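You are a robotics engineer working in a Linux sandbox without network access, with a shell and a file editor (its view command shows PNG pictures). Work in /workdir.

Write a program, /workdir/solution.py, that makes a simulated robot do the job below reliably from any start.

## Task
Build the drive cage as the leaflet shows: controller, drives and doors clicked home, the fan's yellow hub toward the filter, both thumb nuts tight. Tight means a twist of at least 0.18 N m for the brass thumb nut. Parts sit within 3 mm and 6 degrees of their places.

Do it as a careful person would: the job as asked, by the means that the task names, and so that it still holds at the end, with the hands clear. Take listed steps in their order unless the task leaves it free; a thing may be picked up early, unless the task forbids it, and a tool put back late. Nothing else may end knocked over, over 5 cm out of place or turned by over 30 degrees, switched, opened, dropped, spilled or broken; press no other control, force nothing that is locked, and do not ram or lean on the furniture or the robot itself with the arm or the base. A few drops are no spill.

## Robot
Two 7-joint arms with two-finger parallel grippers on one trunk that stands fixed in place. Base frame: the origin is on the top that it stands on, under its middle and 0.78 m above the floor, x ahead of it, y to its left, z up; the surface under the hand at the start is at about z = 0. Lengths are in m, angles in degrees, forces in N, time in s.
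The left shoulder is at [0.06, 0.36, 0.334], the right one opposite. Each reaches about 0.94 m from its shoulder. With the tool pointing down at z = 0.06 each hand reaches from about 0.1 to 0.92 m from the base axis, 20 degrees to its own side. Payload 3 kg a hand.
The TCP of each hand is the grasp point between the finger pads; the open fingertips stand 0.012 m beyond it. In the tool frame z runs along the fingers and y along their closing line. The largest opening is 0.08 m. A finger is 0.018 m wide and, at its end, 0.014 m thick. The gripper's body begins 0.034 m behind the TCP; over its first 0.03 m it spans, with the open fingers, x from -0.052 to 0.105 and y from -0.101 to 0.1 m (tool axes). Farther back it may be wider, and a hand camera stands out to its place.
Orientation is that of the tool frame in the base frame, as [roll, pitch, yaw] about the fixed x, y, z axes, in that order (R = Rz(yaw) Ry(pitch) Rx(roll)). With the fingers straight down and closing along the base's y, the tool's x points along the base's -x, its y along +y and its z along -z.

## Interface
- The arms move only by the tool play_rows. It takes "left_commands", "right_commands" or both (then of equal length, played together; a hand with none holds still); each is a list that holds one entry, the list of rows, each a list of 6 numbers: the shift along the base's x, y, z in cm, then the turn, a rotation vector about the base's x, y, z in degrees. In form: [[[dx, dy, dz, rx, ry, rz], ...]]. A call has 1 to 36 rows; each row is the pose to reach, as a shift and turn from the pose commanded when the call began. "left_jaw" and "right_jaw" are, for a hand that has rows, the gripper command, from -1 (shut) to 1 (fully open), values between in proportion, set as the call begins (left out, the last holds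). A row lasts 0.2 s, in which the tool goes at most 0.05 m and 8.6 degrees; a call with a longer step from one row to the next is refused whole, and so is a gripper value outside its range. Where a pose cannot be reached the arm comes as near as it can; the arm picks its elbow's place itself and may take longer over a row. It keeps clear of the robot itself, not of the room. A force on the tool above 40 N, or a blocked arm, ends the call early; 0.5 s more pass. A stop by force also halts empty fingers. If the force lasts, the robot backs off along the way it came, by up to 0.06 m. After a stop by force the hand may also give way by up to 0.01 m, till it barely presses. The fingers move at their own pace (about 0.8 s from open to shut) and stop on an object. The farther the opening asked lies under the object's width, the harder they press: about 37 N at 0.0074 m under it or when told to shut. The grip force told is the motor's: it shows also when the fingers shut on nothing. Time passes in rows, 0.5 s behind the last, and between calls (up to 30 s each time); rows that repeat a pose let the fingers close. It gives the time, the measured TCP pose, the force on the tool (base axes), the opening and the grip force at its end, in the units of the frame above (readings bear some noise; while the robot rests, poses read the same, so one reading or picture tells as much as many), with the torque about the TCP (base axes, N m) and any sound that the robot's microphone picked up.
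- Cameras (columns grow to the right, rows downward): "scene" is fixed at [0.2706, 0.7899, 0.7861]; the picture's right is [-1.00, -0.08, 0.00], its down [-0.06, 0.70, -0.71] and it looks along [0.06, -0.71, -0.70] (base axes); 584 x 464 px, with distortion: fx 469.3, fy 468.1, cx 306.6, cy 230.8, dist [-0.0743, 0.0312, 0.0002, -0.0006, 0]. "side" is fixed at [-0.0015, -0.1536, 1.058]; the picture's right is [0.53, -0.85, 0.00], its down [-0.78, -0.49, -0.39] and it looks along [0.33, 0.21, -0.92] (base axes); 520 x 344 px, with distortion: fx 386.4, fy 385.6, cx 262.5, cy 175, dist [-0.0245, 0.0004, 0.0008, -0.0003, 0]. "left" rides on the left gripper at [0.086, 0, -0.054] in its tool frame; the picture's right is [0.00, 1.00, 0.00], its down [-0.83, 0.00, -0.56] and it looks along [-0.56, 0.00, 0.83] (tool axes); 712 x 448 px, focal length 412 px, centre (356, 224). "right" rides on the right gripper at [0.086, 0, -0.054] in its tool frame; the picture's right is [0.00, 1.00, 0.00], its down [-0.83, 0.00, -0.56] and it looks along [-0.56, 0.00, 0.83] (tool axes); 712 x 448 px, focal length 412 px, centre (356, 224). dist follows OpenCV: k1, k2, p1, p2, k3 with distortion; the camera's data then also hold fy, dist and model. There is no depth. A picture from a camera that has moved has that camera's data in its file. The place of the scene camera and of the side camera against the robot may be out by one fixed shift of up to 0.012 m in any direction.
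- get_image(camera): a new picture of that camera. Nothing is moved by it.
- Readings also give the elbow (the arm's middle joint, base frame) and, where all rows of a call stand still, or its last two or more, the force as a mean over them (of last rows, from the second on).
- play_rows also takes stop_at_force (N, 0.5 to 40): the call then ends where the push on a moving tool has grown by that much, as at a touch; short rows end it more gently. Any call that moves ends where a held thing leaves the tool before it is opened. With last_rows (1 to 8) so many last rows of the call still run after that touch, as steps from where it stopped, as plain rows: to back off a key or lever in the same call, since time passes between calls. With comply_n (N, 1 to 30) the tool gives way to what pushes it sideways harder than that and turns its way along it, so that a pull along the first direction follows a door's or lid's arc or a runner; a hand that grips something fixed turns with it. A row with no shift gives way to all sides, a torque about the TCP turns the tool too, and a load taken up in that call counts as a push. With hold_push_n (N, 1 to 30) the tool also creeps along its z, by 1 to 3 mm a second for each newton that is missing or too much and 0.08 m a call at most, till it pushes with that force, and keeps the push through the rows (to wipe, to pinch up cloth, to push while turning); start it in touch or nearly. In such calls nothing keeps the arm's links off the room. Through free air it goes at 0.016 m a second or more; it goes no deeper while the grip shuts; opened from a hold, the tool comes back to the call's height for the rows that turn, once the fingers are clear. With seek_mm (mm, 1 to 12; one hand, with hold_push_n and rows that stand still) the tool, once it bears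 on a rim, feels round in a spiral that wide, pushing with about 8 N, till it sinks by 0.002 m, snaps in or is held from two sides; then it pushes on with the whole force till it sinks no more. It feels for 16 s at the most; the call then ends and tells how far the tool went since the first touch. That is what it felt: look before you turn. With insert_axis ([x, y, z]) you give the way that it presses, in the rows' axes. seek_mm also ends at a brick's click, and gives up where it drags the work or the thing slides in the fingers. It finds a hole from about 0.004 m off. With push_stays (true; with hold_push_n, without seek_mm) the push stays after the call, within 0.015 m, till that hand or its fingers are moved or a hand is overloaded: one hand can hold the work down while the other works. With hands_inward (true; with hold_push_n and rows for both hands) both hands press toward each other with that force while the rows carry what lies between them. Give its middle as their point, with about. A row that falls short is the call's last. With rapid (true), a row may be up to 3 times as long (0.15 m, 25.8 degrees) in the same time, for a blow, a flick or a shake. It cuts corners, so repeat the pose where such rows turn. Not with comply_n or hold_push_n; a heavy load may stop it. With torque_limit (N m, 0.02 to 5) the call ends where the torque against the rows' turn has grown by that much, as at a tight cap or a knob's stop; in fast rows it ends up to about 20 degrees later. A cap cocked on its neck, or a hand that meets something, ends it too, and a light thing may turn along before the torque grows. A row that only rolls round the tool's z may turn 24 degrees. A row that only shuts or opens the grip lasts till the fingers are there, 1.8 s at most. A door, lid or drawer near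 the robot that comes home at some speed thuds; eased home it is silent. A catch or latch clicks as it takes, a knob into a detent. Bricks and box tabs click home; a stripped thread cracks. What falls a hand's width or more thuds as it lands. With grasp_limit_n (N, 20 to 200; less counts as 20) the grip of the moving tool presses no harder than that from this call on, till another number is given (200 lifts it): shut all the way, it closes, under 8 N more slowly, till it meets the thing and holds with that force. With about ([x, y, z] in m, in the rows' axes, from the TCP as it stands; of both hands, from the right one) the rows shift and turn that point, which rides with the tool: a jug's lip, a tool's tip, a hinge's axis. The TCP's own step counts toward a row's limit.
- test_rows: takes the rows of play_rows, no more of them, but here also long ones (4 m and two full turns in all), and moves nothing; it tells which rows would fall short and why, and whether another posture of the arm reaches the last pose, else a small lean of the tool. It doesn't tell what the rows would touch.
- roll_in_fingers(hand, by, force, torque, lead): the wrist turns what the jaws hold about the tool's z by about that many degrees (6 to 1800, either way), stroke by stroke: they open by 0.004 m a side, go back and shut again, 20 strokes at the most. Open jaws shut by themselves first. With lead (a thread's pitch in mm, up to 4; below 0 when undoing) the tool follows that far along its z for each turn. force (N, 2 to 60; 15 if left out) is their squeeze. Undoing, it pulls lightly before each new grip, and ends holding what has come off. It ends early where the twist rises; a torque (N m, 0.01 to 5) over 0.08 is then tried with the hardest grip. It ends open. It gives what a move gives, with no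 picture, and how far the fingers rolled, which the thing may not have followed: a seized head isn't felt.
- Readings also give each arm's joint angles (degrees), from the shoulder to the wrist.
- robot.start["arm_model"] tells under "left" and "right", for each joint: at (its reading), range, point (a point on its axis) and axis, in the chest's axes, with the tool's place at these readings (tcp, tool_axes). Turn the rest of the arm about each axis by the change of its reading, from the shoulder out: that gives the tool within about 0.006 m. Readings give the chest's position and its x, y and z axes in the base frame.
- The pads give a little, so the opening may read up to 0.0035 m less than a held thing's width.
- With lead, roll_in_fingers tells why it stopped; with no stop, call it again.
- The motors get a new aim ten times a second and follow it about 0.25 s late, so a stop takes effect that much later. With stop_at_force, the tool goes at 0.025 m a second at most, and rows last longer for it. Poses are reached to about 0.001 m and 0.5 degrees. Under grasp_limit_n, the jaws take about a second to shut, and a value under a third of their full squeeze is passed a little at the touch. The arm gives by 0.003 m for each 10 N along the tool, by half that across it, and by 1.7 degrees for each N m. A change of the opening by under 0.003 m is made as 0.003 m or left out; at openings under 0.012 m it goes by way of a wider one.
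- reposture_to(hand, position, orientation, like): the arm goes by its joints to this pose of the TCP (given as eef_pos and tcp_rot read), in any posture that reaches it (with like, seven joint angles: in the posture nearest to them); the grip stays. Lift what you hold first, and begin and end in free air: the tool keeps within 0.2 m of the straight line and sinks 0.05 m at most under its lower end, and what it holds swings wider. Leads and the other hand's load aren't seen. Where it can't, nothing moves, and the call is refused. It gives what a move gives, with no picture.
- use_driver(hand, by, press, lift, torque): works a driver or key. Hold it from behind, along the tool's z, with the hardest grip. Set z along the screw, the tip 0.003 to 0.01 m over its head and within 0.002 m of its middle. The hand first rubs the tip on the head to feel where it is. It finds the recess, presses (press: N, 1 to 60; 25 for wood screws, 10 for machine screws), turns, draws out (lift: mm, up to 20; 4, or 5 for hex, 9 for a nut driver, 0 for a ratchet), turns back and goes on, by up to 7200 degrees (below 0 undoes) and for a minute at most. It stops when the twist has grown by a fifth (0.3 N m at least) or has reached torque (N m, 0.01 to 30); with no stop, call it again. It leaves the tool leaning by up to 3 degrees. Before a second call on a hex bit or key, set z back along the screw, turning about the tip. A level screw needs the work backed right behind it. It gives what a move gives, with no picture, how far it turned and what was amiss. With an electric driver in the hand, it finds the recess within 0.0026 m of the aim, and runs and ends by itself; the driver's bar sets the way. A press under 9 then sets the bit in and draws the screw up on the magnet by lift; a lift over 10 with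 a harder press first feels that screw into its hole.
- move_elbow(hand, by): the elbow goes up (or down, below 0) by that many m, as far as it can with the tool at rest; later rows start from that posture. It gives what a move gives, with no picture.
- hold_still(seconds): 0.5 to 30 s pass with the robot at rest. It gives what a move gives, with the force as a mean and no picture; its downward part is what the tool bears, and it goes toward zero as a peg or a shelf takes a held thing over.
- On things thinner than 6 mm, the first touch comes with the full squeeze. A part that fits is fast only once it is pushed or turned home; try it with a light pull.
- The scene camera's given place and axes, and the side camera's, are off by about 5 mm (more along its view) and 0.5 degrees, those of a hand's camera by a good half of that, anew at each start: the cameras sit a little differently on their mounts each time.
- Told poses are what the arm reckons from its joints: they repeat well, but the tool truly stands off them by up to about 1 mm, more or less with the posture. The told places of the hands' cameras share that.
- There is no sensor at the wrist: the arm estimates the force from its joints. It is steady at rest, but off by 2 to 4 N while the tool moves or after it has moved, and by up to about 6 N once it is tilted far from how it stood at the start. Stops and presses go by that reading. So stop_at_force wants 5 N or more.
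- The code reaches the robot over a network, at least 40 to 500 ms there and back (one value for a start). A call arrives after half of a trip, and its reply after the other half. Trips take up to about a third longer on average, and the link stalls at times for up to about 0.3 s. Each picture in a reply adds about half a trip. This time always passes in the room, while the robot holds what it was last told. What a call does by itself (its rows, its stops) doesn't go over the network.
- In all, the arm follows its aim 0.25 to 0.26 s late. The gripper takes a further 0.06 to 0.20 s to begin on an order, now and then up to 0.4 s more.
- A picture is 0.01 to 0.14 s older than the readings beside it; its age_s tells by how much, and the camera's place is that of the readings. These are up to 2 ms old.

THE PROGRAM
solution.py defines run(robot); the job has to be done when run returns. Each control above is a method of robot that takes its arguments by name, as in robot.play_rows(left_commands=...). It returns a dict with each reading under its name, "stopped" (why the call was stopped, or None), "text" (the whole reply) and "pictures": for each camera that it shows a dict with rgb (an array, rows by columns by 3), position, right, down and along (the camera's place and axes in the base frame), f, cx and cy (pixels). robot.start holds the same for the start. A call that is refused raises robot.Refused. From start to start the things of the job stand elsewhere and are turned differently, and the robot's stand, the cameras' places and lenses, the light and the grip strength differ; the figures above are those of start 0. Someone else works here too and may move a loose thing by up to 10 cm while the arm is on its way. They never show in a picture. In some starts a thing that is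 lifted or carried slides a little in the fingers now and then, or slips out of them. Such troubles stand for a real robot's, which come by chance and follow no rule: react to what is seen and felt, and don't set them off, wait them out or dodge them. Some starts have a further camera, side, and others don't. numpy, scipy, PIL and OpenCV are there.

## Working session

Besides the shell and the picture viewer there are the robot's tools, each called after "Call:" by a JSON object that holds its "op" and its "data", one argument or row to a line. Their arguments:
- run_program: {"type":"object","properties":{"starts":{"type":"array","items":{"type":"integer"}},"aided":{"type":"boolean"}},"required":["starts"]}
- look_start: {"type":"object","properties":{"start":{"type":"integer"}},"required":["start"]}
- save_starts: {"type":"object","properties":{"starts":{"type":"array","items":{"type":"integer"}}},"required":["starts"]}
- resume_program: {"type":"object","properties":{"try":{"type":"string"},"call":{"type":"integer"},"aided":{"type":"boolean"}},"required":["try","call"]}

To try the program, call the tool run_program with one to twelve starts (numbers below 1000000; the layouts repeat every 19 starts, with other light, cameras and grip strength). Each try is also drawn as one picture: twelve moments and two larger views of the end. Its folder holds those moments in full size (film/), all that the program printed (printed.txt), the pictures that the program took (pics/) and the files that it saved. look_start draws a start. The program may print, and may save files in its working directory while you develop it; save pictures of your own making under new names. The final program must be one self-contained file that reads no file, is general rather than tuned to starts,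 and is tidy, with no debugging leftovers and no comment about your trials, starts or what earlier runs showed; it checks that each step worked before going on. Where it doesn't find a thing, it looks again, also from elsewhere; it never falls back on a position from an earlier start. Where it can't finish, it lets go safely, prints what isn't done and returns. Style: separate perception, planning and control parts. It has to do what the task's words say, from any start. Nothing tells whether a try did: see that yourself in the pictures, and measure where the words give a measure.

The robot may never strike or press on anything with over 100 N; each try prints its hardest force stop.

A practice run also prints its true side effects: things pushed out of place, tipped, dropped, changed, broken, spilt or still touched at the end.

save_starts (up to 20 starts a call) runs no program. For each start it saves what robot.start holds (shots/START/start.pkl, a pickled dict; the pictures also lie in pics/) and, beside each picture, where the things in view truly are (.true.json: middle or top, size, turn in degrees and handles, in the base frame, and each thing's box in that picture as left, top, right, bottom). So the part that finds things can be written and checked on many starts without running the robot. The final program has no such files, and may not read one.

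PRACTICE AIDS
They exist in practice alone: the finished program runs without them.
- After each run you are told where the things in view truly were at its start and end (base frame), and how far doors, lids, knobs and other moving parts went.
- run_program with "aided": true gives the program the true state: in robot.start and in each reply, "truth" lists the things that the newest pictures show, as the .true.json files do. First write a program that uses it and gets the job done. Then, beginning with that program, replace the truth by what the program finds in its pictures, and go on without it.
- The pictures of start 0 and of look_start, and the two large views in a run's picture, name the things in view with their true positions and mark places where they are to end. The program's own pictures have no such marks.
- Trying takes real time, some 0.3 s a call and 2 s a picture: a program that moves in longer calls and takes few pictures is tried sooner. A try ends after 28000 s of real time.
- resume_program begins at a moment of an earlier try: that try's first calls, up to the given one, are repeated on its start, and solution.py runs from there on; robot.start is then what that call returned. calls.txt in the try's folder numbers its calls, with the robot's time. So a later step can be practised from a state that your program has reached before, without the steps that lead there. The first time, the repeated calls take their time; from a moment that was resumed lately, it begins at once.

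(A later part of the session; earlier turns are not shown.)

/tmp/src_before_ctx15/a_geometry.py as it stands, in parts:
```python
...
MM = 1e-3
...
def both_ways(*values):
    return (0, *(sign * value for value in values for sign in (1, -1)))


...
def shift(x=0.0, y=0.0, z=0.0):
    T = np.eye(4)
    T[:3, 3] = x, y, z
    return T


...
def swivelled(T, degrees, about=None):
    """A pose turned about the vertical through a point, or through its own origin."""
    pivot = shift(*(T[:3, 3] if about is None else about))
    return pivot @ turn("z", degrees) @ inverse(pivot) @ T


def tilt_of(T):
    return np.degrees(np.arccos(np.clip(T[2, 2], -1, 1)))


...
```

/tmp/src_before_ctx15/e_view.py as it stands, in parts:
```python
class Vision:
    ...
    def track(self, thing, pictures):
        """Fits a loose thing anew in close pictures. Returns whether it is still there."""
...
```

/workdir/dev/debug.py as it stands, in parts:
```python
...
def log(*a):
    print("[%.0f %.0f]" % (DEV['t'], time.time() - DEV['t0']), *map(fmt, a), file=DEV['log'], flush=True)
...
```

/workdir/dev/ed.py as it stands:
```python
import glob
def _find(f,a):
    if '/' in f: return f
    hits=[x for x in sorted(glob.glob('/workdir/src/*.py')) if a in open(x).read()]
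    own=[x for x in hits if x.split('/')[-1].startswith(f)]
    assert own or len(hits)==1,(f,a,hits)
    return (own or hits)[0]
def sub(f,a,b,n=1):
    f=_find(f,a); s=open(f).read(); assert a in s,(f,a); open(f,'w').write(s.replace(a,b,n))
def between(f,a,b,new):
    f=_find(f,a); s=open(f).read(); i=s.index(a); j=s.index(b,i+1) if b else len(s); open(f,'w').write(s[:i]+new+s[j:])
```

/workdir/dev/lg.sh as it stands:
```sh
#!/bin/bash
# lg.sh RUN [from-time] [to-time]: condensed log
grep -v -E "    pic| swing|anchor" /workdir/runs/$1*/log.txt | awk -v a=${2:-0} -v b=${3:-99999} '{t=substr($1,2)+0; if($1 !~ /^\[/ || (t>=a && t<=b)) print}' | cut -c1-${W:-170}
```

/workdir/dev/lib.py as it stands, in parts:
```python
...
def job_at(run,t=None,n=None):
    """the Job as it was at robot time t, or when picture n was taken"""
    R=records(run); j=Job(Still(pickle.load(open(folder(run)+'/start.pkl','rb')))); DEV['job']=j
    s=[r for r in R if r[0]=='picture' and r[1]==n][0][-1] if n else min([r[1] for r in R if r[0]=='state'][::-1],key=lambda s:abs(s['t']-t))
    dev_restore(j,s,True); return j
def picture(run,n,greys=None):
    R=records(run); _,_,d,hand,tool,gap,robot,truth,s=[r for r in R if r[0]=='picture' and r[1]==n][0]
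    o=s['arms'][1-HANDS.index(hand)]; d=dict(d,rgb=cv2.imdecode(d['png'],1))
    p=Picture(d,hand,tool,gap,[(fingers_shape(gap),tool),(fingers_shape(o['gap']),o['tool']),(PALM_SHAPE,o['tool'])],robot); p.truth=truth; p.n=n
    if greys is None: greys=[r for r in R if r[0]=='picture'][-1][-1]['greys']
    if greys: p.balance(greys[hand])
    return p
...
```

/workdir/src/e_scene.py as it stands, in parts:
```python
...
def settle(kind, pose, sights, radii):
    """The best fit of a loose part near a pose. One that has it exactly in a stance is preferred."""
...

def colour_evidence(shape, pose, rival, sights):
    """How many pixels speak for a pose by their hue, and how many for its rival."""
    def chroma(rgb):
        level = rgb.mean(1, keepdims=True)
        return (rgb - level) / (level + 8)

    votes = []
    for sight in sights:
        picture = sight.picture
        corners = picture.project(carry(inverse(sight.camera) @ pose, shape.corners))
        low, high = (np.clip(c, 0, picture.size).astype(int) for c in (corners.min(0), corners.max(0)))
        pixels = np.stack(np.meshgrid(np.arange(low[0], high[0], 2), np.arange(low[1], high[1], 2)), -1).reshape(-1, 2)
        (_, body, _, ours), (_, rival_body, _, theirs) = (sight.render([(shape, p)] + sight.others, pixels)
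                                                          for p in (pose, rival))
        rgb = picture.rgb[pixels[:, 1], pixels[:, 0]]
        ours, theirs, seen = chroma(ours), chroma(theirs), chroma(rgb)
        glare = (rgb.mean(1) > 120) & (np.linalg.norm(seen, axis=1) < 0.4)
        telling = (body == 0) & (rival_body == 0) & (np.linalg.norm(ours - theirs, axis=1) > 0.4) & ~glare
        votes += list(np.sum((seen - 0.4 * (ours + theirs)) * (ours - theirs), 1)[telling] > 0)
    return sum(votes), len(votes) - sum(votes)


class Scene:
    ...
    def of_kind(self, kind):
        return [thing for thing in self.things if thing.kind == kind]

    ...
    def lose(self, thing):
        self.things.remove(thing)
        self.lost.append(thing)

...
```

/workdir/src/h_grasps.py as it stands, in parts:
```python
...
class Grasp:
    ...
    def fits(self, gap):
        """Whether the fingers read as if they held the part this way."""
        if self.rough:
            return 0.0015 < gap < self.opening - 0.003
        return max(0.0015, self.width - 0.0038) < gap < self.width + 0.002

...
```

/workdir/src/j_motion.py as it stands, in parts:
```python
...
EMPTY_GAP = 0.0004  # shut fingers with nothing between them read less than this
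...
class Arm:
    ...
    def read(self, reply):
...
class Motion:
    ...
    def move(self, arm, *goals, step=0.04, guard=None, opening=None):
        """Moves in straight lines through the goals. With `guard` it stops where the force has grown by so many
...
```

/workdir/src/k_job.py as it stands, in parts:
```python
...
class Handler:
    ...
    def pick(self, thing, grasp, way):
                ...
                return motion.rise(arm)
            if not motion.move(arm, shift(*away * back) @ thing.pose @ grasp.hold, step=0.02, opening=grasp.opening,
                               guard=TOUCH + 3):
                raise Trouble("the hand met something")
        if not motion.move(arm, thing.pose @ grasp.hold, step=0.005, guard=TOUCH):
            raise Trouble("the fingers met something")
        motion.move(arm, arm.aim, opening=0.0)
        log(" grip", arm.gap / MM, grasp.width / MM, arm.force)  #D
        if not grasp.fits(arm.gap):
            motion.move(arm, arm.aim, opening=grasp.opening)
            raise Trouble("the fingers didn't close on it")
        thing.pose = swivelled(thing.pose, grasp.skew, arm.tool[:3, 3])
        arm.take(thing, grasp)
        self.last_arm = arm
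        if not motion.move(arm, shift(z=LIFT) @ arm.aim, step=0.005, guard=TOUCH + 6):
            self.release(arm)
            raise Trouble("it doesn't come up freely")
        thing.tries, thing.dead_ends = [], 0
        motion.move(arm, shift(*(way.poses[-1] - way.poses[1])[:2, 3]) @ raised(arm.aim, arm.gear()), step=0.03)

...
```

Call:
{"op": "run_program", "data": {
  "starts": [99,83,86,89,95,101,92]
}}

```text
start 99: the program ran to its end; ended at 1792 s after 671 calls; force stops 0; side effects: none; picture: runs/062_start99/film.png
truly, at the start (base frame, m): cage fan middle [0.28, -0.354, 0.043], turned -89.0 degrees; dust filter middle [0.337, 0.36, 0.072], turned -54.0 degrees; lock bar middle [0.432, -0.286, 0.019], turned -102.0 degrees; slim drive middle [0.429, 0.234, 0.058], turned -54.0 degrees; slim drive middle [0.412, 0.258, 0.058], turned -54.0 degrees; slim drive middle [0.394, 0.283, 0.058], turned -54.0 degrees; slim drive middle [0.376, 0.307, 0.058], turned -54.0 degrees; bay door middle [0.157, -0.14, 0.011], turned -51.0 degrees; bay door middle [0.163, 0.016, 0.011], turned 56.0 degrees; bay door middle [0.428, -0.038, 0.011], turned 109.0 degrees; bay door middle [0.408, -0.11, 0.011], turned -75.0 degrees; brass thumb nut middle [0.369, -0.32, 0.015], turned -160.0 degrees; brass thumb nut middle [0.198, -0.067, 0.007], turned 72.0 degrees; controller board middle [0.359, 0.331, 0.063], turned -54.0 degrees; drive cage leaflet middle [0.604, -0.077, 0.133], turned -93.0 degrees; drive rest middle [0.383, 0.297, 0.014], turned -54.0 degrees
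truly, at the end (base frame, m): cage fan middle [0.29, -0.022, 0.097], turned -90.0 degrees; dust filter middle [0.29, -0.05, 0.084], turned -90.0 degrees; lock bar middle [0.312, 0.03, 0.139], turned -90.0 degrees; slim drive middle [0.29, 0.056, 0.07], turned -90.0 degrees; slim drive middle [0.29, 0.08, 0.07], turned -90.0 degrees; slim drive middle [0.29, 0.032, 0.07], turned -90.0 degrees; slim drive middle [0.29, 0.008, 0.07], turned -90.0 degrees; bay door middle [0.29, 0.032, 0.136], turned -90.0 degrees; bay door middle [0.29, 0.008, 0.136], turned -90.0 degrees; bay door middle [0.29, 0.056, 0.136], turned -90.0 degrees; bay door middle [0.29, 0.08, 0.136], turned -90.0 degrees; brass thumb nut middle [0.312, 0.13, 0.15], turned -178.0 degrees; brass thumb nut middle [0.312, -0.07, 0.15], turned 115.0 degrees; controller board middle [0.29, 0.103, 0.075], turned -90.0 degrees; drive rest middle [0.383, 0.297, 0.014], turned -54.0 degrees; lock bar rest middle [0.412, -0.282, 0.008], turned -102.0 degrees
The drive cage is built.
real time 1058 s, robot 1792 s, 176 pictures

start 83: the program ran to its end; ended at 1624 s after 649 calls; force stops 0; side effects: none; picture: runs/062_start83/film.png
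truly, at the start (base frame, m): cage fan middle [0.325, -0.326, 0.043], turned -91.0 degrees; dust filter middle [0.214, 0.383, 0.072], turned -63.0 degrees; lock bar middle [0.455, -0.228, 0.019], turned -90.0 degrees; slim drive middle [0.285, 0.244, 0.058], turned -63.0 degrees; slim drive middle [0.272, 0.27, 0.058], turned -63.0 degrees; slim drive middle [0.258, 0.297, 0.058], turned -63.0 degrees; slim drive middle [0.244, 0.324, 0.058], turned -63.0 degrees; bay door middle [0.503, 0.038, 0.011], turned -157.0 degrees; bay door middle [0.202, -0.297, 0.011], turned 20.0 degrees; bay door middle [0.304, -0.395, 0.011], turned -110.0 degrees; bay door middle [0.22, 0.03, 0.011], turned -72.0 degrees; brass thumb nut middle [0.439, -0.069, 0.007], turned -95.0 degrees; brass thumb nut middle [0.515, -0.156, 0.007], turned 71.0 degrees; controller board middle [0.231, 0.35, 0.063], turned -63.0 degrees; drive cage leaflet middle [0.669, 0.11, 0.133], turned -89.0 degrees; drive cage frame middle [0.34, 0.03, 0.083], turned -90.0 degrees
truly, at the end (base frame, m): cage fan middle [0.34, -0.022, 0.097], turned -90.0 degrees; dust filter middle [0.34, -0.05, 0.084], turned -90.0 degrees; lock bar middle [0.362, 0.03, 0.139], turned -90.0 degrees; slim drive middle [0.34, 0.08, 0.07], turned -90.0 degrees; slim drive middle [0.34, 0.056, 0.07], turned -90.0 degrees; slim drive middle [0.34, 0.032, 0.07], turned -90.0 degrees; slim drive middle [0.34, 0.008, 0.07], turned -90.0 degrees; bay door middle [0.34, 0.032, 0.136], turned -90.0 degrees; bay door middle [0.34, 0.08, 0.136], turned -90.0 degrees; bay door middle [0.34, 0.008, 0.136], turned -90.0 degrees; bay door middle [0.34, 0.056, 0.136], turned -90.0 degrees; brass thumb nut middle [0.362, -0.07,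 0.15], turned -99.0 degrees; brass thumb nut middle [0.362, 0.13, 0.15], turned 101.0 degrees; controller board middle [0.34, 0.103, 0.075], turned -90.0 degrees
nut: it isn't where it was
The drive cage is built.
real time 1027 s, robot 1624 s, 177 pictures

start 86: the program ran to its end; ended at 1519 s after 611 calls; force stops 0; side effects: none; picture: runs/062_start86/film.png
truly, at the start (base frame, m): cage fan middle [0.324, -0.346, 0.043], turned -92.0 degrees; dust filter middle [0.441, 0.38, 0.072], turned -125.0 degrees; lock bar middle [0.459, -0.248, 0.019], turned -90.0 degrees; slim drive middle [0.351, 0.252, 0.058], turned -125.0 degrees; slim drive middle [0.368, 0.277, 0.058], turned -125.0 degrees; slim drive middle [0.385, 0.301, 0.058], turned -125.0 degrees; slim drive middle [0.402, 0.326, 0.058], turned -125.0 degrees; bay door middle [0.447, -0.007, 0.011], turned 20.0 degrees; bay door middle [0.532, -0.2, 0.011], turned 1.0 degrees; bay door middle [0.517, -0.049, 0.011], turned 137.0 degrees; bay door middle [0.194, -0.264, 0.011], turned 107.0 degrees; brass thumb nut middle [0.618, -0.27, 0.007], turned 29.0 degrees; brass thumb nut middle [0.599, -0.188, 0.007], turned 36.0 degrees; controller board middle [0.419, 0.35, 0.063], turned -125.0 degrees; drive cage leaflet middle [0.677, 0.166, 0.133], turned -92.0 degrees; lock bar rest middle [0.439, -0.248, 0.008], turned -90.0 degrees
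truly, at the end (base frame, m): cage fan middle [0.34, -0.022, 0.097], turned -90.0 degrees; dust filter middle [0.34, -0.05, 0.084], turned -90.0 degrees; lock bar middle [0.363, 0.03, 0.139], turned -90.0 degrees; slim drive middle [0.34, 0.08, 0.07], turned -90.0 degrees; slim drive middle [0.34, 0.056, 0.07], turned -90.0 degrees; slim drive middle [0.34, 0.032, 0.07], turned -90.0 degrees; slim drive middle [0.34, 0.008, 0.07], turned -90.0 degrees; bay door middle [0.34, 0.056, 0.136], turned -90.0 degrees; bay door middle [0.34, 0.08, 0.136], turned -90.0 degrees; bay door middle [0.34, 0.032, 0.136], turned -91.0 degrees; bay door middle [0.34, 0.008, 0.136], turned -91.0 degrees; brass thumb nut middle [0.362, 0.13, 0.15], turned 31.0 degrees; brass thumb nut middle [0.362, -0.07, 0.15], turned 68.0 degrees; controller board middle [0.34, 0.103, 0.075], turned -90.0 degrees; drive rest middle [0.396, 0.316, 0.014], turned -126.0 degrees; bay door rest middle [0.327, -0.268, 0.01], turned -92.0 degrees
nut: it isn't where it was
The drive cage is built.
real time 933 s, robot 1519 s, 174 pictures

start 89: the program ran to its end; ended at 1794 s after 725 calls; force stops 0; side effects: none; picture: runs/062_start89/film.png
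truly, at the start (base frame, m): cage fan middle [0.193, -0.249, 0.043], turned -121.0 degrees; dust filter middle [0.333, 0.495, 0.072], turned -64.0 degrees; lock bar middle [0.469, -0.106, 0.019], turned -86.0 degrees; slim drive middle [0.402, 0.355, 0.058], turned -64.0 degrees; slim drive middle [0.389, 0.382, 0.058], turned -64.0 degrees; slim drive middle [0.375, 0.409, 0.058], turned -64.0 degrees; slim drive middle [0.362, 0.436, 0.058], turned -64.0 degrees; bay door middle [0.394, -0.265, 0.011], turned 159.0 degrees; bay door middle [0.428, 0.099, 0.011], turned -152.0 degrees; bay door middle [0.229, -0.005, 0.011], turned -54.0 degrees; bay door middle [0.331, -0.039, 0.013], turned -105.0 degrees; brass thumb nut middle [0.571, 0.013, 0.007], turned 13.0 degrees; brass thumb nut middle [0.558, -0.089, 0.007], turned 36.0 degrees; controller board middle [0.349, 0.463, 0.063], turned -64.0 degrees; drive cage leaflet middle [0.724, 0.079, 0.133], turned -90.0 degrees; drive rest middle [0.368, 0.425, 0.014], turned -64.0 degrees
truly, at the end (base frame, m): cage fan middle [0.34, 0.078, 0.097], turned -90.0 degrees; dust filter middle [0.34, 0.05, 0.084], turned -90.0 degrees; lock bar middle [0.362, 0.13, 0.139], turned -90.0 degrees; slim drive middle [0.34, 0.156, 0.07], turned -90.0 degrees; slim drive middle [0.34, 0.18, 0.07], turned -90.0 degrees; slim drive middle [0.34, 0.108, 0.07], turned -90.0 degrees; slim drive middle [0.34, 0.132, 0.07], turned -90.0 degrees; bay door middle [0.34, 0.156, 0.136], turned -90.0 degrees; bay door middle [0.34, 0.108, 0.136], turned -90.0 degrees; bay door middle [0.34, 0.132, 0.136], turned -90.0 degrees; bay door middle [0.34, 0.18, 0.136], turned -90.0 degrees; brass thumb nut middle [0.362, 0.03, 0.15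], turned 21.0 degrees; brass thumb nut middle [0.362, 0.23, 0.15], turned 54.0 degrees; controller board middle [0.34, 0.203, 0.075], turned -90.0 degrees; drive rest middle [0.368, 0.425, 0.014], turned -64.0 degrees
drive: the fingers didn't close on it
drive: the fingers met something
drive: the fingers didn't close on it
drive: it caught on the way in
drive: it can't be made out in the fingers
The drive cage is built.
real time 1131 s, robot 1794 s, 200 pictures

start 95: the program ran to its end; ended at 1509 s after 612 calls; force stops 0; side effects: none; picture: runs/062_start95/film.png
truly, at the start (base frame, m): cage fan middle [0.305, -0.248, 0.043], turned -73.0 degrees; dust filter middle [0.377, 0.467, 0.072], turned -97.0 degrees; lock bar middle [0.463, -0.129, 0.019], turned -96.0 degrees; slim drive middle [0.358, 0.312, 0.058], turned -97.0 degrees; slim drive middle [0.362, 0.342, 0.058], turned -97.0 degrees; slim drive middle [0.365, 0.371, 0.058], turned -97.0 degrees; slim drive middle [0.369, 0.401, 0.058], turned -97.0 degrees; bay door middle [0.512, 0.17, 0.011], turned -63.0 degrees; bay door middle [0.229, 0.133, 0.011], turned 138.0 degrees; bay door middle [0.232, -0.307, 0.011], turned 63.0 degrees; bay door middle [0.466, 0.066, 0.011], turned -8.0 degrees; brass thumb nut middle [0.179, 0.045, 0.007], turned -82.0 degrees; brass thumb nut middle [0.532, -0.161, 0.007], turned -49.0 degrees; controller board middle [0.373, 0.43, 0.063], turned -97.0 degrees; drive cage leaflet middle [0.695, 0.067, 0.133], turned -89.0 degrees; drive cage frame middle [0.34, 0.13, 0.083], turned -90.0 degrees
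truly, at the end (base frame, m): cage fan middle [0.34, 0.078, 0.097], turned -90.0 degrees; dust filter middle [0.34, 0.05, 0.084], turned -90.0 degrees; lock bar middle [0.362, 0.129, 0.139], turned -90.0 degrees; slim drive middle [0.34, 0.108, 0.07], turned -90.0 degrees; slim drive middle [0.34, 0.132, 0.07], turned -90.0 degrees; slim drive middle [0.34, 0.156, 0.07], turned -90.0 degrees; slim drive middle [0.34, 0.18, 0.07], turned -90.0 degrees; bay door middle [0.34, 0.132, 0.136], turned -90.0 degrees; bay door middle [0.34, 0.108, 0.136], turned -90.0 degrees; bay door middle [0.34, 0.156, 0.136], turned -89.0 degrees; bay door middle [0.34, 0.18, 0.136], turned -90.0 degrees; brass thumb nut middle [0.362, 0.03, 0.15], turned -55.0 degrees; brass thumb nut middle [0.362, 0.23, 0.15], turned -42.0 degrees; controller board middle [0.34, 0.203, 0.075], turned -90.0 degrees; drive rest middle [0.367, 0.389, 0.014], turned -97.0 degrees
door: it isn't where it was
The drive cage is built.
real time 933 s, robot 1509 s, 170 pictures

start 101: the program ran to its end; ended at 1376 s after 599 calls; force stops 0; side effects: none; picture: runs/062_start101/film.png
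truly, at the start (base frame, m): cage fan middle [0.315, -0.428, 0.043], turned -90.0 degrees; dust filter middle [0.252, 0.303, 0.072], turned -88.0 degrees; lock bar middle [0.484, -0.325, 0.019], turned -89.0 degrees; slim drive middle [0.259, 0.147, 0.058], turned -88.0 degrees; slim drive middle [0.258, 0.177, 0.058], turned -88.0 degrees; slim drive middle [0.256, 0.207, 0.058], turned -88.0 degrees; slim drive middle [0.255, 0.237, 0.058], turned -88.0 degrees; bay door middle [0.284, -0.522, 0.011], turned -126.0 degrees; bay door middle [0.342, -0.224, 0.013], turned -98.0 degrees; bay door middle [0.242, -0.201, 0.011], turned -88.0 degrees; bay door middle [0.203, -0.435, 0.011], turned -115.0 degrees; brass thumb nut middle [0.22, -0.082, 0.007], turned -43.0 degrees; brass thumb nut middle [0.593, -0.363, 0.007], turned 40.0 degrees; controller board middle [0.254, 0.266, 0.063], turned -88.0 degrees; drive cage leaflet middle [0.701, -0.092, 0.133], turned -98.0 degrees; drive cage frame middle [0.34, -0.07, 0.083], turned -90.0 degrees
truly, at the end (base frame, m): cage fan middle [0.34, -0.122, 0.097], turned -90.0 degrees; dust filter middle [0.34, -0.151, 0.084], turned -90.0 degrees; lock bar middle [0.362, -0.07, 0.139], turned -90.0 degrees; slim drive middle [0.34, -0.02, 0.07], turned -90.0 degrees; slim drive middle [0.34, -0.044, 0.07], turned -90.0 degrees; slim drive middle [0.34, -0.092, 0.07], turned -90.0 degrees; slim drive middle [0.34, -0.068, 0.07], turned -90.0 degrees; bay door middle [0.34, -0.02, 0.136], turned -90.0 degrees; bay door middle [0.34, -0.068, 0.136], turned -89.0 degrees; bay door middle [0.34, -0.044, 0.136], turned -90.0 degrees; bay door middle [0.34, -0.092, 0.136], turned -90.0 degrees; brass thumb nut middle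 [0.362, -0.17, 0.15], turned -93.0 degrees; brass thumb nut middle [0.362, 0.03, 0.15], turned 80.0 degrees; controller board middle [0.34, 0.003, 0.075], turned -90.0 degrees; bay door rest middle [0.315, -0.35, 0.01], turned -90.0 degrees; lock bar rest middle [0.464, -0.326, 0.008], turned -89.0 degrees
The drive cage is built.
real time 909 s, robot 1376 s, 168 pictures

start 92: the program ran to its end; ended at 1459 s after 598 calls; force stops 0; side effects: none; picture: runs/062_start92/film.png
truly, at the start (base frame, m): cage fan middle [0.335, -0.348, 0.043], turned -85.0 degrees; dust filter middle [0.224, 0.407, 0.072], turned -78.0 degrees; lock bar middle [0.474, -0.221, 0.019], turned -87.0 degrees; slim drive middle [0.257, 0.255, 0.058], turned -78.0 degrees; slim drive middle [0.251, 0.284, 0.058], turned -78.0 degrees; slim drive middle [0.244, 0.313, 0.058], turned -78.0 degrees; slim drive middle [0.238, 0.343, 0.058], turned -78.0 degrees; bay door middle [0.457, -0.06, 0.011], turned -98.0 degrees; bay door middle [0.247, 0.0, 0.011], turned 161.0 degrees; bay door middle [0.273, -0.424, 0.011], turned -28.0 degrees; bay door middle [0.195, -0.137, 0.011], turned 83.0 degrees; brass thumb nut middle [0.434, -0.317, 0.015], turned -96.0 degrees; brass thumb nut middle [0.197, -0.08, 0.007], turned -37.0 degrees; controller board middle [0.232, 0.371, 0.063], turned -78.0 degrees; drive cage leaflet middle [0.712, 0.058, 0.133], turned -91.0 degrees; lock bar rest middle [0.454, -0.222, 0.008], turned -87.0 degrees
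truly, at the end (base frame, m): cage fan middle [0.34, -0.022, 0.097], turned -90.0 degrees; dust filter middle [0.34, -0.05, 0.084], turned -90.0 degrees; lock bar middle [0.362, 0.03, 0.139], turned -90.0 degrees; slim drive middle [0.34, 0.08, 0.07], turned -90.0 degrees; slim drive middle [0.34, 0.056, 0.07], turned -90.0 degrees; slim drive middle [0.34, 0.032, 0.07], turned -90.0 degrees; slim drive middle [0.34, 0.008, 0.07], turned -90.0 degrees; bay door middle [0.34, 0.032, 0.136], turned -91.0 degrees; bay door middle [0.34, 0.08, 0.136], turned -90.0 degrees; bay door middle [0.34, 0.008, 0.136], turned -90.0 degrees; bay door middle [0.34, 0.056, 0.136], turned -90.0 degrees; brass thumb nut middle [0.362, 0.13, 0.15], turned -113.0 degrees; brass thumb nut middle [0.362, -0.07, 0.15], turned -64.0 degrees; controller board middle [0.34, 0.103, 0.075], turned -90.0 degrees; bay door rest middle [0.328, -0.271, 0.01], turned -85.0 degrees
The drive cage is built.
real time 962 s, robot 1459 s, 168 pictures
```

```bash
cd /workdir; grep -n "TROUBLE" runs/062_start89/log.txt; grep -c " ease " runs/062_start*/log.txt; t=$(grep -m1 TROUBLE runs/062_start89/log.txt | sed 's/^\[\([0-9]*\) .*/\1/'); W=175 dev/lg.sh 062_start89 $((t-45)) $((t+260)) | head -120
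```

```text
270:[440 485] TROUBLE the fingers didn't close on it
281:[467 501] TROUBLE the fingers met something
293:[497 523] TROUBLE the fingers didn't close on it
325:[555 556] TROUBLE it caught on the way in
343:[577 573] TROUBLE it can't be made out in the fingers
runs/062_start101/log.txt:0
runs/062_start83/log.txt:0
runs/062_start86/log.txt:0
runs/062_start89/log.txt:0
runs/062_start92/log.txt:0
runs/062_start95/log.txt:0
runs/062_start99/log.txt:0
[396 463]  check (0.9406058990796614, 203) <-0.2 -0.0 2.1|0.0 0.1 0.6>
[408 466]    ! play_rows stopped in row 16 (left hand): FORCE (line) {'heard': 'snap'} [-0.6 -2.2  2.1] [-0.5 -0.5  0.8]
[408 466]  pressed 20.00 0.78 [-0.6 -2.2  2.1] 1
[411 469]  check (0.9925780601843519, 186) <-0.1 0.1 1.1|0.2 0.1 0.2>
[411 469] === fill drive 22.00
[411 475] pick drive right <335.6 389.5 58.0|-0.1 0.1 116.2> hold <0.0 12.0 43.0|180.0 0.0 90.0> 0.02
[426 480] track drive 0.51 95 <-0.1 -0.8 -0.0|0.0 -0.1 0.2>
[430 484] track drive 0.46 166 <0.0 -0.2 0.0|-0.1 0.0 0.2>
[438 485]  grip 0.00 7.00 [-0.2 -0.1  0.8]
[440 485] TROUBLE the fingers didn't close on it
[440 485] === fill drive 22.00
[443 491] pick drive left <336.5 390.0 58.0|-0.1 0.0 116.6> hold <0.7 0.0 43.0|180.0 -40.0 0.0> 0.08
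[458 496] track drive 0.44 45 <0.2 1.1 -0.0|0.1 0.1 -1.0>
[462 498] track drive 0.45 73 <-0.3 -0.1 0.0|-0.0 -0.0 0.7>
[467 501]    ! play_rows stopped in row 3 (left hand): FORCE (line)  [-1.1 -1.2  8.7] [-0.9 -0.2  0.4]
[467 501] TROUBLE the fingers met something
[467 501] === fill drive 22.00
[471 512] pick drive right <335.7 389.4 58.0|-0.1 0.0 116.2> hold <0.0 12.0 43.0|-180.0 0.0 -90.0> 0.02
[483 516] track drive 0.47 40 <1.1 0.6 -0.0|0.1 -0.0 -0.4>
[488 520] track drive 0.36 73 <-0.7 -0.2 -0.0|0.0 -0.1 0.4>
[488 522] track drive 0.47 58 <-0.7 -0.4 0.0|-0.0 -0.0 0.3>
[495 523]  grip 0.00 7.00 [-0.1  0.2 -0.1]
[497 523] TROUBLE the fingers didn't close on it
[497 523] === fill drive 22.00
[501 529] pick drive right <335.4 389.6 58.0|0.0 -0.0 116.1> hold <0.0 -12.0 47.0|-180.0 -12.0 -90.0> 0.02
[506 531] track drive 0.45 35 <0.5 -0.2 -0.0|-0.0 0.0 -2.6>
[510 533] track drive 0.45 82 <-0.2 0.1 0.0|-0.0 -0.0 2.6>
[518 534]  grip 6.70 7.00 [-1.3  0.9  0.5]
[531 540]  observer <340.3 277.7 325.6|-179.9 21.0 90.2>
[531 545]  held 0.54 213 <-0.5 -0.4 0.3|0.3 0.3 -0.0>
[540 549]  held 0.66 175 <0.2 0.1 0.4|0.3 0.2 -0.0>
[540 549]  miss 0.89 <-0.0 0.1 0.4|0.4 0.1 0.2>
[544 551]    ! play_rows stopped in row 6 (right hand): FORCE (line)  [ 0.6 -1.6  0.6] [-1.3  0.2  0.1]
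[544 551]  lowered 102.20 19.00 -0.00 [-1.3  0.2  0.1]
[547 552]    ! play_rows stopped in row 4 (right hand): FORCE (line)  [ 0.6 -1.5  0.6] [-1.6 -0.8  0.6]
[547 552]  lowered 100.88 19.00 1.00 [-1.6 -0.8  0.6]
[550 553]    ! play_rows stopped in row 4 (right hand): FORCE (line)  [ 0.3 -1.5  0.7] [-1.3  0.9 -0.5]
[550 553]  lowered 99.20 19.00 2.00 [-1.3  0.9 -0.5]
[553 554]    ! play_rows stopped in row 5 (right hand): FORCE (line)  [ 0.4 -1.6  0.7] [0.9 0.4 1.4]
[553 554]  lowered 95.14 19.00 -1.00 [0.9 0.4 1.4]
[555 556]    ! play_rows stopped in row 4 (right hand): FORCE (line)  [ 0.5 -1.4  0.5] [ 1.3 -1.2 -0.3]
[555 556]  lowered 92.88 19.00 -0.00 [ 1.3 -1.2 -0.3]
[555 556] TROUBLE it caught on the way in
[555 556] === fill drive 22.00
[566 560]  observer <339.7 278.2 325.4|179.8 20.9 89.7>
[566 565]  held 0.52 203 <0.3 -14.0 1.3|-19.6 -0.0 0.1>
[577 569]  observer <339.4 277.9 326.0|179.9 20.9 90.1>
[577 573]  held 0.45 199 <-0.2 -0.0 0.4|0.4 0.0 0.1>
[577 573] TROUBLE it can't be made out in the fingers
[577 573] === fill drive 22.00
[589 579] put away <510.0 -350.0 14.2|180.0 0.0 180.0>
[594 581]    ! play_rows stopped in row 18 (right hand): FORCE (line)  [ 2.  -2.9 -1.6] [ 0.8 -0.1  0.6]
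[603 584] found drive 0.58 <466.0 -349.8 50.5|-0.0 0.0 89.7>
[603 584] track drive 0.97 781 <-0.0 -0.0 -0.0|0.0 0.0 0.0>
[603 585] pick drive right <466.0 -349.8 50.5|-0.0 0.0 89.7> hold <0.0 12.0 43.0|180.0 0.0 90.0> 0.02
[608 587] track drive 0.79 151 <-0.4 6.0 7.5|0.1 0.1 0.5>
[612 588] track drive 0.72 304 <-0.1 -0.0 -0.0|-0.0 0.0 0.0>
[618 589]  grip 6.50 7.00 [-0.2  0.3  0.5]
[629 593]  observer <340.2 277.6 325.6|180.0 20.7 90.0>
[629 595]  held 0.96 433 <0.8 -6.6 -8.0|-0.1 -0.2 -0.1>
[635 599]  held 0.87 328 <0.3 -0.1 0.2|-0.1 0.2 0.3>
[635 599]  miss 0.77 <0.3 0.1 0.0|-0.0 0.2 0.4>
[643 601]  lowered 14.14 13.00 -0.00 [-0.5  0.4  0.5]
[647 604]  check (0.9633163600139284, 158) <0.0 -0.1 2.0|-0.5 -0.1 0.6>
[659 607]    ! play_rows stopped in row 17 (right hand): FORCE (line) {'heard': 'snap'} [0.1 0.  0.4] [-1.4  0.   2.2]
[659 607]  pressed 20.00 0.97 [-1.4  0.   2.2] 1
[663 610]  check (0.9687414102625125, 154) <0.1 -0.4 0.8|-0.6 -0.2 0.0>
[663 610] === fill fan 52.00
[667 611] facing fan [(np.int64(112), np.int64(0))]
[667 641] pick fan left <193.1 -248.5 43.0|-0.1 0.0 -121.1> hold <0.0 12.0 30.0|180.0 44.0 90.0> 0.03
[697 648] track fan 0.98 115 <0.4 0.0 -0.0|0.1 -0.0 0.0>
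```

```bash
cd /workdir; grep -n "drive" runs/062_start89/log.txt | head -50 | cut -c1-170; sed -n 1,164p src/e_view.py
```

```text
42:[72 291]     drive 0.79 <401.1 355.1 58.1|-0.1 -0.0 -64.0> 
43:[72 291]     drive 0.73 <388.0 382.0 58.1|-0.2 -0.1 -63.9> 
44:[72 291]     drive 0.62 <361.7 436.1 58.1|-0.2 -0.2 -63.8> 
45:[72 291]     drive 0.48 <335.2 390.7 58.0|-0.2 0.0 113.5> 
53:[112 302] track drive 0.43 252 <-1.3 0.1 -0.0|0.1 0.1 2.7>
68:[121 312] fallen drive <335.6 389.5 58.0|-0.1 0.1 116.2> (0.2964096784429883, 220) <369.9 429.4 3.9|-57.8 89.0 -124.1>
104:[153 343]     drive 0.79 <401.1 355.1 58.1|-0.1 -0.0 -64.0> 
105:[153 343]     drive 0.73 <388.0 382.0 58.1|-0.2 -0.1 -63.9> 
106:[153 343]     drive 0.62 <361.7 436.1 58.1|-0.2 -0.2 -63.8> 
107:[153 343]     drive 0.43 <335.6 389.5 58.0|-0.1 0.1 116.2> 
112:[153 343]     drive rest 0.92 <367.0 425.3 -0.9|-0.1 0.1 -64.1> 
154:[222 373] === fill drive -50.00
155:[222 377] pick drive left <388.0 382.0 58.1|-0.2 -0.1 -63.9> hold <0.0 0.0 43.0|-180.0 -12.0 -90.0> 0.01
157:[231 380] track drive 0.66 69 <-0.7 0.6 -0.0|0.2 0.1 -2.1>
159:[235 384] track drive 0.70 115 <0.8 -0.0 0.0|-0.0 0.0 1.9>
189:[287 408] === fill drive -26.00
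190:[287 412] pick drive left <401.1 355.1 58.1|-0.1 -0.0 -64.0> hold <0.0 0.0 43.0|-180.0 -12.0 -90.0> 0.02
193:[295 415] track drive 0.70 72 <0.1 0.5 -0.0|0.1 0.0 -0.2>
195:[299 416] track drive 0.77 161 <0.1 -0.1 -0.0|-0.0 0.0 0.1>
225:[349 438] === fill drive -2.00
226:[349 444] pick drive left <361.7 436.1 58.1|-0.2 -0.2 -63.8> hold <0.0 24.0 43.0|-180.0 -12.0 -90.0> 0.02
229:[358 446] track drive 0.77 79 <-0.5 0.1 -0.1|0.2 0.2 -1.2>
231:[362 447] track drive 0.75 153 <0.2 0.1 0.0|-0.0 -0.0 -0.1>
261:[411 469] === fill drive 22.00
262:[411 475] pick drive right <335.6 389.5 58.0|-0.1 0.1 116.2> hold <0.0 12.0 43.0|180.0 0.0 90.0> 0.02
266:[426 480] track drive 0.51 95 <-0.1 -0.8 -0.0|0.0 -0.1 0.2>
268:[430 484] track drive 0.46 166 <0.0 -0.2 0.0|-0.1 0.0 0.2>
271:[440 485] === fill drive 22.00
272:[443 491] pick drive left <336.5 390.0 58.0|-0.1 0.0 116.6> hold <0.7 0.0 43.0|180.0 -40.0 0.0> 0.08
277:[458 496] track drive 0.44 45 <0.2 1.1 -0.0|0.1 0.1 -1.0>
279:[462 498] track drive 0.45 73 <-0.3 -0.1 0.0|-0.0 -0.0 0.7>
282:[467 501] === fill drive 22.00
283:[471 512] pick drive right <335.7 389.4 58.0|-0.1 0.0 116.2> hold <0.0 12.0 43.0|-180.0 0.0 -90.0> 0.02
288:[483 516] track drive 0.47 40 <1.1 0.6 -0.0|0.1 -0.0 -0.4>
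290:[488 520] track drive 0.36 73 <-0.7 -0.2 -0.0|0.0 -0.1 0.4>
291:[488 522] track drive 0.47 58 <-0.7 -0.4 0.0|-0.0 -0.0 0.3>
294:[497 523] === fill drive 22.00
295:[501 529] pick drive right <335.4 389.6 58.0|0.0 -0.0 116.1> hold <0.0 -12.0 47.0|-180.0 -12.0 -90.0> 0.02
297:[506 531] track drive 0.45 35 <0.5 -0.2 -0.0|-0.0 0.0 -2.6>
299:[510 533] track drive 0.45 82 <-0.2 0.1 0.0|-0.0 -0.0 2.6>
326:[555 556] === fill drive 22.00
344:[577 573] === fill drive 22.00
352:[603 584] found drive 0.58 <466.0 -349.8 50.5|-0.0 0.0 89.7>
353:[603 584] track drive 0.97 781 <-0.0 -0.0 -0.0|0.0 0.0 0.0>
354:[603 585] pick drive right <466.0 -349.8 50.5|-0.0 0.0 89.7> hold <0.0 12.0 43.0|180.0 0.0 90.0> 0.02
356:[608 587] track drive 0.79 151 <-0.4 6.0 7.5|0.1 0.1 0.5>
358:[612 588] track drive 0.72 304 <-0.1 -0.0 -0.0|-0.0 0.0 0.0>


class Vision:
    """Keeps the scene up to date from pictures."""

    def __init__(self, scene):
        self.scene = scene
        self.mounts, self.told, self.greys, self.fingers = {}, {}, {}, {}

    def sight(self, picture, without=()):
        bodies = [(thing.shape, thing.pose) for thing in self.scene.things if thing not in without]
        return Sight(picture, picture.tool @ self.mounts[picture.hand], bodies + picture.hands)

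    def scans(self, pictures, without=()):
        scans = [Scan(self.sight(picture, without), self.scene.extent) for picture in pictures]
        for thing in self.scene.things:
            if thing not in without:
                self.explain(scans, thing)
        return scans

    @staticmethod
    def explain(scans, thing):
        if not thing.kind.endswith("rest"):
            for scan in scans:
                scan.explain(thing.shape, thing.pose)

    def learn_camera(self, hand, told, pictures):
        """Takes a camera's colour cast from raw pictures of the table, and its place on the hand from the fingers,
        which alone stay sharp in the mean of the pictures."""
        self.greys[hand] = np.median([table_colour(picture.rgb) for picture in pictures], axis=0)
        for picture in pictures:
            picture.balance(self.greys[hand])
        self.told[hand], self.fingers[hand] = told, copy.copy(pictures[0])
        self.fingers[hand].rgb = np.mean([picture.rgb for picture in pictures], axis=0)
        self.mounts[hand] = find_mount(told, self.fingers[hand])

    def calibrate(self, pictures):
        """Refines the cameras' places and the cage's from pictures of the cage from different sides."""
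        cage, poses = self.scene.cage, []
        for hand in self.mounts:
            sights = [self.sight(picture, [cage]) for picture in pictures if picture.hand == hand]
            self.mounts[hand], pose = fit_mount(self.mounts[hand], self.told[hand], self.fingers[hand], sights,
                                                cage.pose, (6, 4, 3, 2, 2))
            log("mount", hand, inverse(self.told[hand]) @ self.mounts[hand], "cage", pose)  #D
            poses.append(pose)
        cage.pose = blend(*poses, [0.5])[0]

    def discover(self, scans, kind, count):
        """Adds up to `count` things of a kind to the scene; returns them."""
        found = []
        while len(found) < count:
            matches = find(kind, scans, self.scene.extent, self.scene.solid_room(), count - len(found))
            for merit, pose in matches:
                if merit > 0.7 * matches[0][0]:
                    found.append(Thing(kind, pose, merit))
                    if rivals_of(found[-1]):
                        self.faces_right_way(found[-1], [scan.sight.picture for scan in scans])
                    self.scene.things.append(found[-1])
                    self.explain(scans, found[-1])
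                    for scan in scans:
                        scan.sight.others.append((found[-1].shape, found[-1].pose))
            if not matches:
                break
        return found

    def polish(self, thing, pictures):
        """Fits a thing again once its neighbours are known; its merit becomes how well the pictures bear it out."""
        fit = settle(thing.kind, thing.pose, [self.sight(picture, [thing]) for picture in pictures], (4, 2, 2))
        thing.pose, thing.merit = fit.pose, fit.support * min(1.0, fit.count / (0.4 * len(thing.shape.points)))

    def find_rests(self, pictures):
        """Adds the rests that the parts stand on."""
        for kind, (name, (x, y)) in RESTS.items():
            pose, sights = self.scene.of_kind(kind)[0].pose, [self.sight(picture) for picture in pictures]
            guesses = [shift(*pose[:2, 3]) @ turn("z", heading(pose) + flip) @ shift(x * MM, y * MM)
                       for flip in (0, 180)]
            fit = max((refine(name, guess, sights) for guess in guesses), key=lambda f: f.support)
            if fit.support > 0.4:
                self.scene.things.append(Thing(name, fit.pose, fit.support))

    def track(self, thing, pictures):
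        """Fits a loose thing anew in close pictures. Returns whether it is still there."""
        sights = [self.sight(picture, [thing]) for picture in pictures]
        fit = settle(thing.kind, thing.pose, sights, (8, 4, 3, 2))
        for dx, dy, yaw in ((0, 0, 0), (4, 0, 0), (-4, 0, 0), (0, 4, 0), (0, -4, 0), (0, 0, 8), (0, 0, -8)):
            if fit.support < 0.7:
                guess = shift(dx * MM, dy * MM) @ swivelled(thing.pose, yaw)
                other = settle(thing.kind, guess, sights, (14, 8, 4, 3, 2))
                fit = other if other.support > fit.support + 0.08 else fit
        log("track", thing.kind, fit.support, fit.count, inverse(thing.pose) @ fit.pose)  #D
        distance, angle = gap_between(thing.pose, fit.pose)
        gone = len(fit.outlines[-1].ids) > 20 and Fit(fit.pose, fit.outlines[-1:]).support < 0.2
        if gone or fit.support < (0.42 if distance < 4 * MM and angle < 5 else 0.62) or fit.count < 25:
            return False
        thing.pose, thing.merit = fit.pose, fit.support
        return True

    def strays(self, pictures, without=()):
        return [Strays(self.sight(picture, without), self.scene.extent) for picture in pictures]

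    def find_fallen(self, kind, pictures, guess, known=None):
        """A part that lies anyhow near a guessed pose in close pictures, or None. It may be the `known` one."""
        scans = self.strays(pictures, [known])
        fit = locate(kind, scans, guess, self.scene.solid_room([known]))
        log("fallen", kind, guess, fit and (fit.support, fit.count), fit and fit.pose)  #D
        if fit is None or fit.support < 0.6 or fit.count < 50:
            return None
        exact = settle(kind, fit.pose, [scan.sight for scan in scans], (4, 2, 2))
        return Thing(kind, (exact if exact.support > fit.support - 0.07 else fit).pose, fit.support)

    def faces_right_way(self, thing, pictures, surely=True):
        """Settles which way round a plate is: by a clear lead, or else by any. Returns False where the pictures don't
        tell."""
        sights = [self.sight(picture, [thing]) for picture in pictures]
        lead, factor = (25, 2.5) if surely else (10, 1.2)
        for _ in range(3):
            votes = [(*colour_evidence(thing.shape, thing.pose, rival, sights), rival) for rival in rivals_of(thing)]
            log("facing", thing.kind, [vote[:2] for vote in votes])  #D
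            better = [(contra - pro, rival) for pro, contra, rival in votes if contra > lead + factor * pro]
            if not better:
                return all(pro > lead + factor * contra for pro, contra, _ in votes)
            thing.pose = settle(thing.kind, max(better, key=lambda option: option[0])[1], sights, (4, 2, 2)).pose
        return False

    def anchored(self, picture, without=()):
        """A sight whose camera pose is corrected by where the cage shows in it."""
        cage = self.scene.cage
        fit = fit_pose(CAGE, cage.pose, [self.sight(picture, [cage])], (0.6, 0.6, 0.6, 0.12, 0.12, 0.12), (4, 2))
        sight = self.sight(picture, without)
        if fit.count > 40:
            sight.camera = cage.pose @ inverse(fit.pose) @ sight.camera
        log(" anchor", picture.hand, fit.support, fit.count, inverse(cage.pose) @ fit.pose)  #D
        return sight

    def rise_in_place(self, thing, pictures):
        """How far over its seat the pictures show a part in its place; None if they don't show it there."""
        sights, best = [self.anchored(picture, [thing]) for picture in pictures], None
        for sight in sights:
            sight.others.append((CAGE_DEPTHS, self.scene.cage.pose))
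        for rise in np.arange(0, thing.place.entry + 0.004, 0.006):
            fit = fit_pose(thing.shape, shift(z=rise) @ thing.pose, sights, (1, 1, 4, 1, 1.5, 1), (8, 4, 2))
            if fit.count > 40 and fit.support > (best.support + 0.03 if best else 0.62):
                best = fit
                if fit.support > 0.8:
                    break
        log(" check", best and (best.support, best.count), best and inverse(thing.pose) @ best.pose)  #D
        return best and best.pose[2, 3] - thing.pose[2, 3]

    @staticmethod
    def held_pose(thing, tool, sights, anew):
        """The fit of a held part. With `anew` it may have slid between the pads, or turned far about them."""
        axes = tool[:3, :3]
        fit = fit_pose(thing.shape, thing.pose, sights, (1, 0.5, 1, 0.5, 1.2, 0.5), (4, 2, 2), axes)
        pivot = tool @ shift(*np.clip(pinched(thing.kind, inverse(tool) @ thing.pose), -0.008, 0.008))
        guesses = [(0, 0, 0, 10), (0, 0, -4, 6), (0, 0, 4, 6), *grid((0, -8, 8), (0, 8, 16), (0, -12, 12), [20]),
                   *[(0, dz, side * angle, 16) for angle in range(24, 91, 13) for side in (-1, 1) for dz in (0, 4)]]
        for rank, (dx, dz, angle, radius) in enumerate(guesses if anew else []):
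            if fit.support > (0.9 if rank < 3 else 0.7):
                break
            guess = pivot @ shift(dx * MM, 0, dz * MM) @ turn("y", angle) @ inverse(pivot) @ thing.pose
            other = fit_pose(thing.shape, guess, sights, (5, 0.7, 5, 0.8, 8, 0.8), (radius, radius // 2, 3, 2), axes)
            if other.support > fit.support + 0.04 and other.count > 0.5 * fit.count:
                fit = other
        return fit
```

```bash
cd /workdir; sed -n 46,68p runs/062_start89/log.txt | grep -n "pic\|track\|fallen" | cut -c1-100; sed -n 262,290p runs/062_start89/log.txt | grep "pic " ; cat > /tmp/e.py <<'EOF'
exec(open('/workdir/dev/ed.py').read())
sub('e_view','''        for dx, dy, yaw in ((0, 0, 0), (4, 0, 0), (-4, 0, 0), (0, 4, 0), (0, -4, 0), (0, 0, 8), (0, 0, -8)):
            if fit.support < 0.7:
                guess = shift(dx * MM, dy * MM) @ swivelled(thing.pose, yaw)
                other = settle(thing.kind, guess, sights, (14, 8, 4, 3, 2))
                fit = other if other.support > fit.support + 0.08 else fit
''','''        for dx, dy, yaw in ((0, 0, 0), (4, 0, 0), (-4, 0, 0), (0, 4, 0), (0, -4, 0), (0, 0, 8), (0, 0, -8)):
            if fit.support < 0.7:
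                guess = shift(dx * MM, dy * MM) @ swivelled(thing.pose, yaw)
                other = settle(thing.kind, guess, sights, (14, 8, 4, 3, 2))
                fit = other if other.support > fit.support + 0.08 else fit
        for guess in slid_along(thing.kind, fit.pose):
            if fit.support < 0.62:
                other = settle(thing.kind, guess, sights, (20, 10, 4, 3, 2))
                fit = other if other.support > 0.62 and other.count > 0.6 * fit.count else fit
''')
sub('e_scene','''def colour_evidence(''','''def slid_along(kind, pose):
    """Poses of an upright plate further along its top edge, which matches in all of them."""
    upright = kind in ("controller", "drive", "fan", "filter") and tilt_of(pose) < 10
    return [pose @ shift(y=offset * MM) for offset in both_ways(*range(10, 60, 10))[1:]] if upright else []


def colour_evidence(''')
sub('k_job','''        if not grasp.fits(arm.gap):
            motion.move(arm, arm.aim, opening=grasp.opening)
''','''        if not grasp.fits(arm.gap):
            if arm.gap < EMPTY_GAP:
                self.scene.lose(thing)
            motion.move(arm, arm.aim, opening=grasp.opening)
''')
EOF
python3 /tmp/e.py
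```

```text
4:[105 297]     pic 17 left
7:[112 299]     pic 18 left
8:[112 302] track drive 0.43 252 <-1.3 0.1 -0.0|0.1 0.1 2.7>
10:[117 303]     pic 19 left
12:[121 305]     pic 20 left
23:[121 312] fallen drive <335.6 389.5 58.0|-0.1 0.1 116.2> (0.2964096784429883, 220) <369.9 429.4 3
[426 478]     pic 68 right
[430 482]     pic 69 right
[458 495]     pic 70 left
[462 497]     pic 71 left
[483 515]     pic 72 right
[488 517]     pic 73 right
```

```bash
cd /workdir; cat > /tmp/a.py <<'EOF'
exec(open('/workdir/dev/lib.py').read())
run='062_start89'
for ns in ((17,18),(68,),(68,69),(70,),(72,),(72,73)):
    j=job_at(run,n=ns[-1]); ps=[picture(run,n) for n in ns]
    t=min(j.scene.of_kind('drive'),key=lambda t:np.linalg.norm(t.pose[:2,3]-[.335,.39])); t0=time.time()
    log(ns,j.vision.track(t,ps),t.pose,time.time()-t0)
EOF
OMP_NUM_THREADS=1 python3 /tmp/a.py; for r in runs/062_start*; do echo $r $(grep -B40 -m1 "=== fill" $r/log.txt | grep -E "^\[[0-9 ]+\]     (drive|door|nut|fan|filter|controller|bar) 0" | awk '{printf "%s%s ", substr($3,1,2), $4}'); done
```

```text
[0 4] track drive 0.43 252 <-1.3 0.1 -0.0|0.1 0.1 2.7>
[0 4] (17, 18) True <335.6 389.5 58.0|-0.1 0.1 116.2> 3.81
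[0 6] track drive 0.51 95 <-0.1 -0.8 -0.0|0.0 -0.1 0.2>
[0 6] (68,) True <336.4 389.8 58.0|-0.0 0.0 116.4> 1.61
[0 8] track drive 0.69 295 <-0.1 -44.3 -0.0|0.0 0.0 -0.5>
[0 8] (68, 69) True <376.1 409.4 58.0|-0.0 0.0 115.9> 2.48
[0 10] track drive 0.78 138 <-0.4 -43.0 -0.1|0.1 0.0 -0.7>
[0 10] (70,) True <375.2 408.9 58.0|-0.0 0.0 115.9> 1.08
[0 11] track drive 0.64 50 <0.9 -29.4 -0.1|0.1 -0.0 -0.2>
[0 11] (72,) True <361.7 403.1 58.0|-0.0 0.0 116.1> 0.96
[0 13] track drive 0.62 90 <-0.6 -44.2 -0.0|-0.0 0.0 0.1>
[0 13] (72, 73) True <374.7 408.7 58.0|-0.0 0.0 116.0> 2.40
runs/062_start101 ba0.92 do0.99 do0.98 do0.94 do0.96 co0.76 fi0.86 dr0.86 dr0.79 dr0.81 dr0.80 fa0.67 nu0.99 nu0.92 ba0.92 do0.99 do0.98 do0.94 do0.96 co0.76 fi0.86 dr0.86 dr0.79 dr0.81 dr0.80 fa0.67 nu0.99 nu0.92
runs/062_start83 nu0.94 nu0.93 ba0.96 do0.85 do0.83 do0.85 do0.95 co0.65 fi0.94 dr0.74 dr0.82 dr0.76 dr0.76 fa0.66 nu0.94 nu0.93
runs/062_start86 nu0.94 ba0.93 do0.96 do0.88 do0.93 do0.89 co0.62 fi0.96 dr0.79 dr0.78 dr0.74 dr0.84 fa0.71 nu0.92 nu0.94
runs/062_start89 ba0.96 do0.99 do0.89 do0.92 do0.82 fi0.55 dr0.79 dr0.73 dr0.62 dr0.43 fa0.67 nu0.97 nu0.96 co0.80
runs/062_start92 ba0.99 do0.91 do0.93 do0.87 do0.96 co0.70 fi0.91 dr0.78 dr0.80 dr0.91 dr0.81 fa0.52 nu0.96 nu0.94 ba0.99 do0.91 do0.93 do0.87 do0.96 co0.70 fi0.91 dr0.78 dr0.80 dr0.91 dr0.81 fa0.80 nu0.96 nu0.94
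runs/062_start95 ba0.99 do0.96 do0.91 do0.96 do0.89 co0.76 fi0.78 dr0.83 dr0.83 dr0.85 dr0.84 fa0.67 nu0.96 nu0.94 ba0.99 do0.96 do0.91 do0.96 do0.89 co0.76 fi0.78 dr0.83 dr0.83 dr0.85 dr0.84 fa0.67 nu0.96 nu0.94
runs/062_start99 ba0.98 do0.97 do0.90 do0.92 do0.91 co0.62 fi0.89 dr0.77 dr0.79 dr0.77 dr0.77 fa0.55 nu0.94 nu0.91 ba0.98 do0.97 do0.90 do0.92 do0.91 co0.62 fi0.89 dr0.77 dr0.79 dr0.77 dr0.77 fa0.80 nu0.94 nu0.91
```

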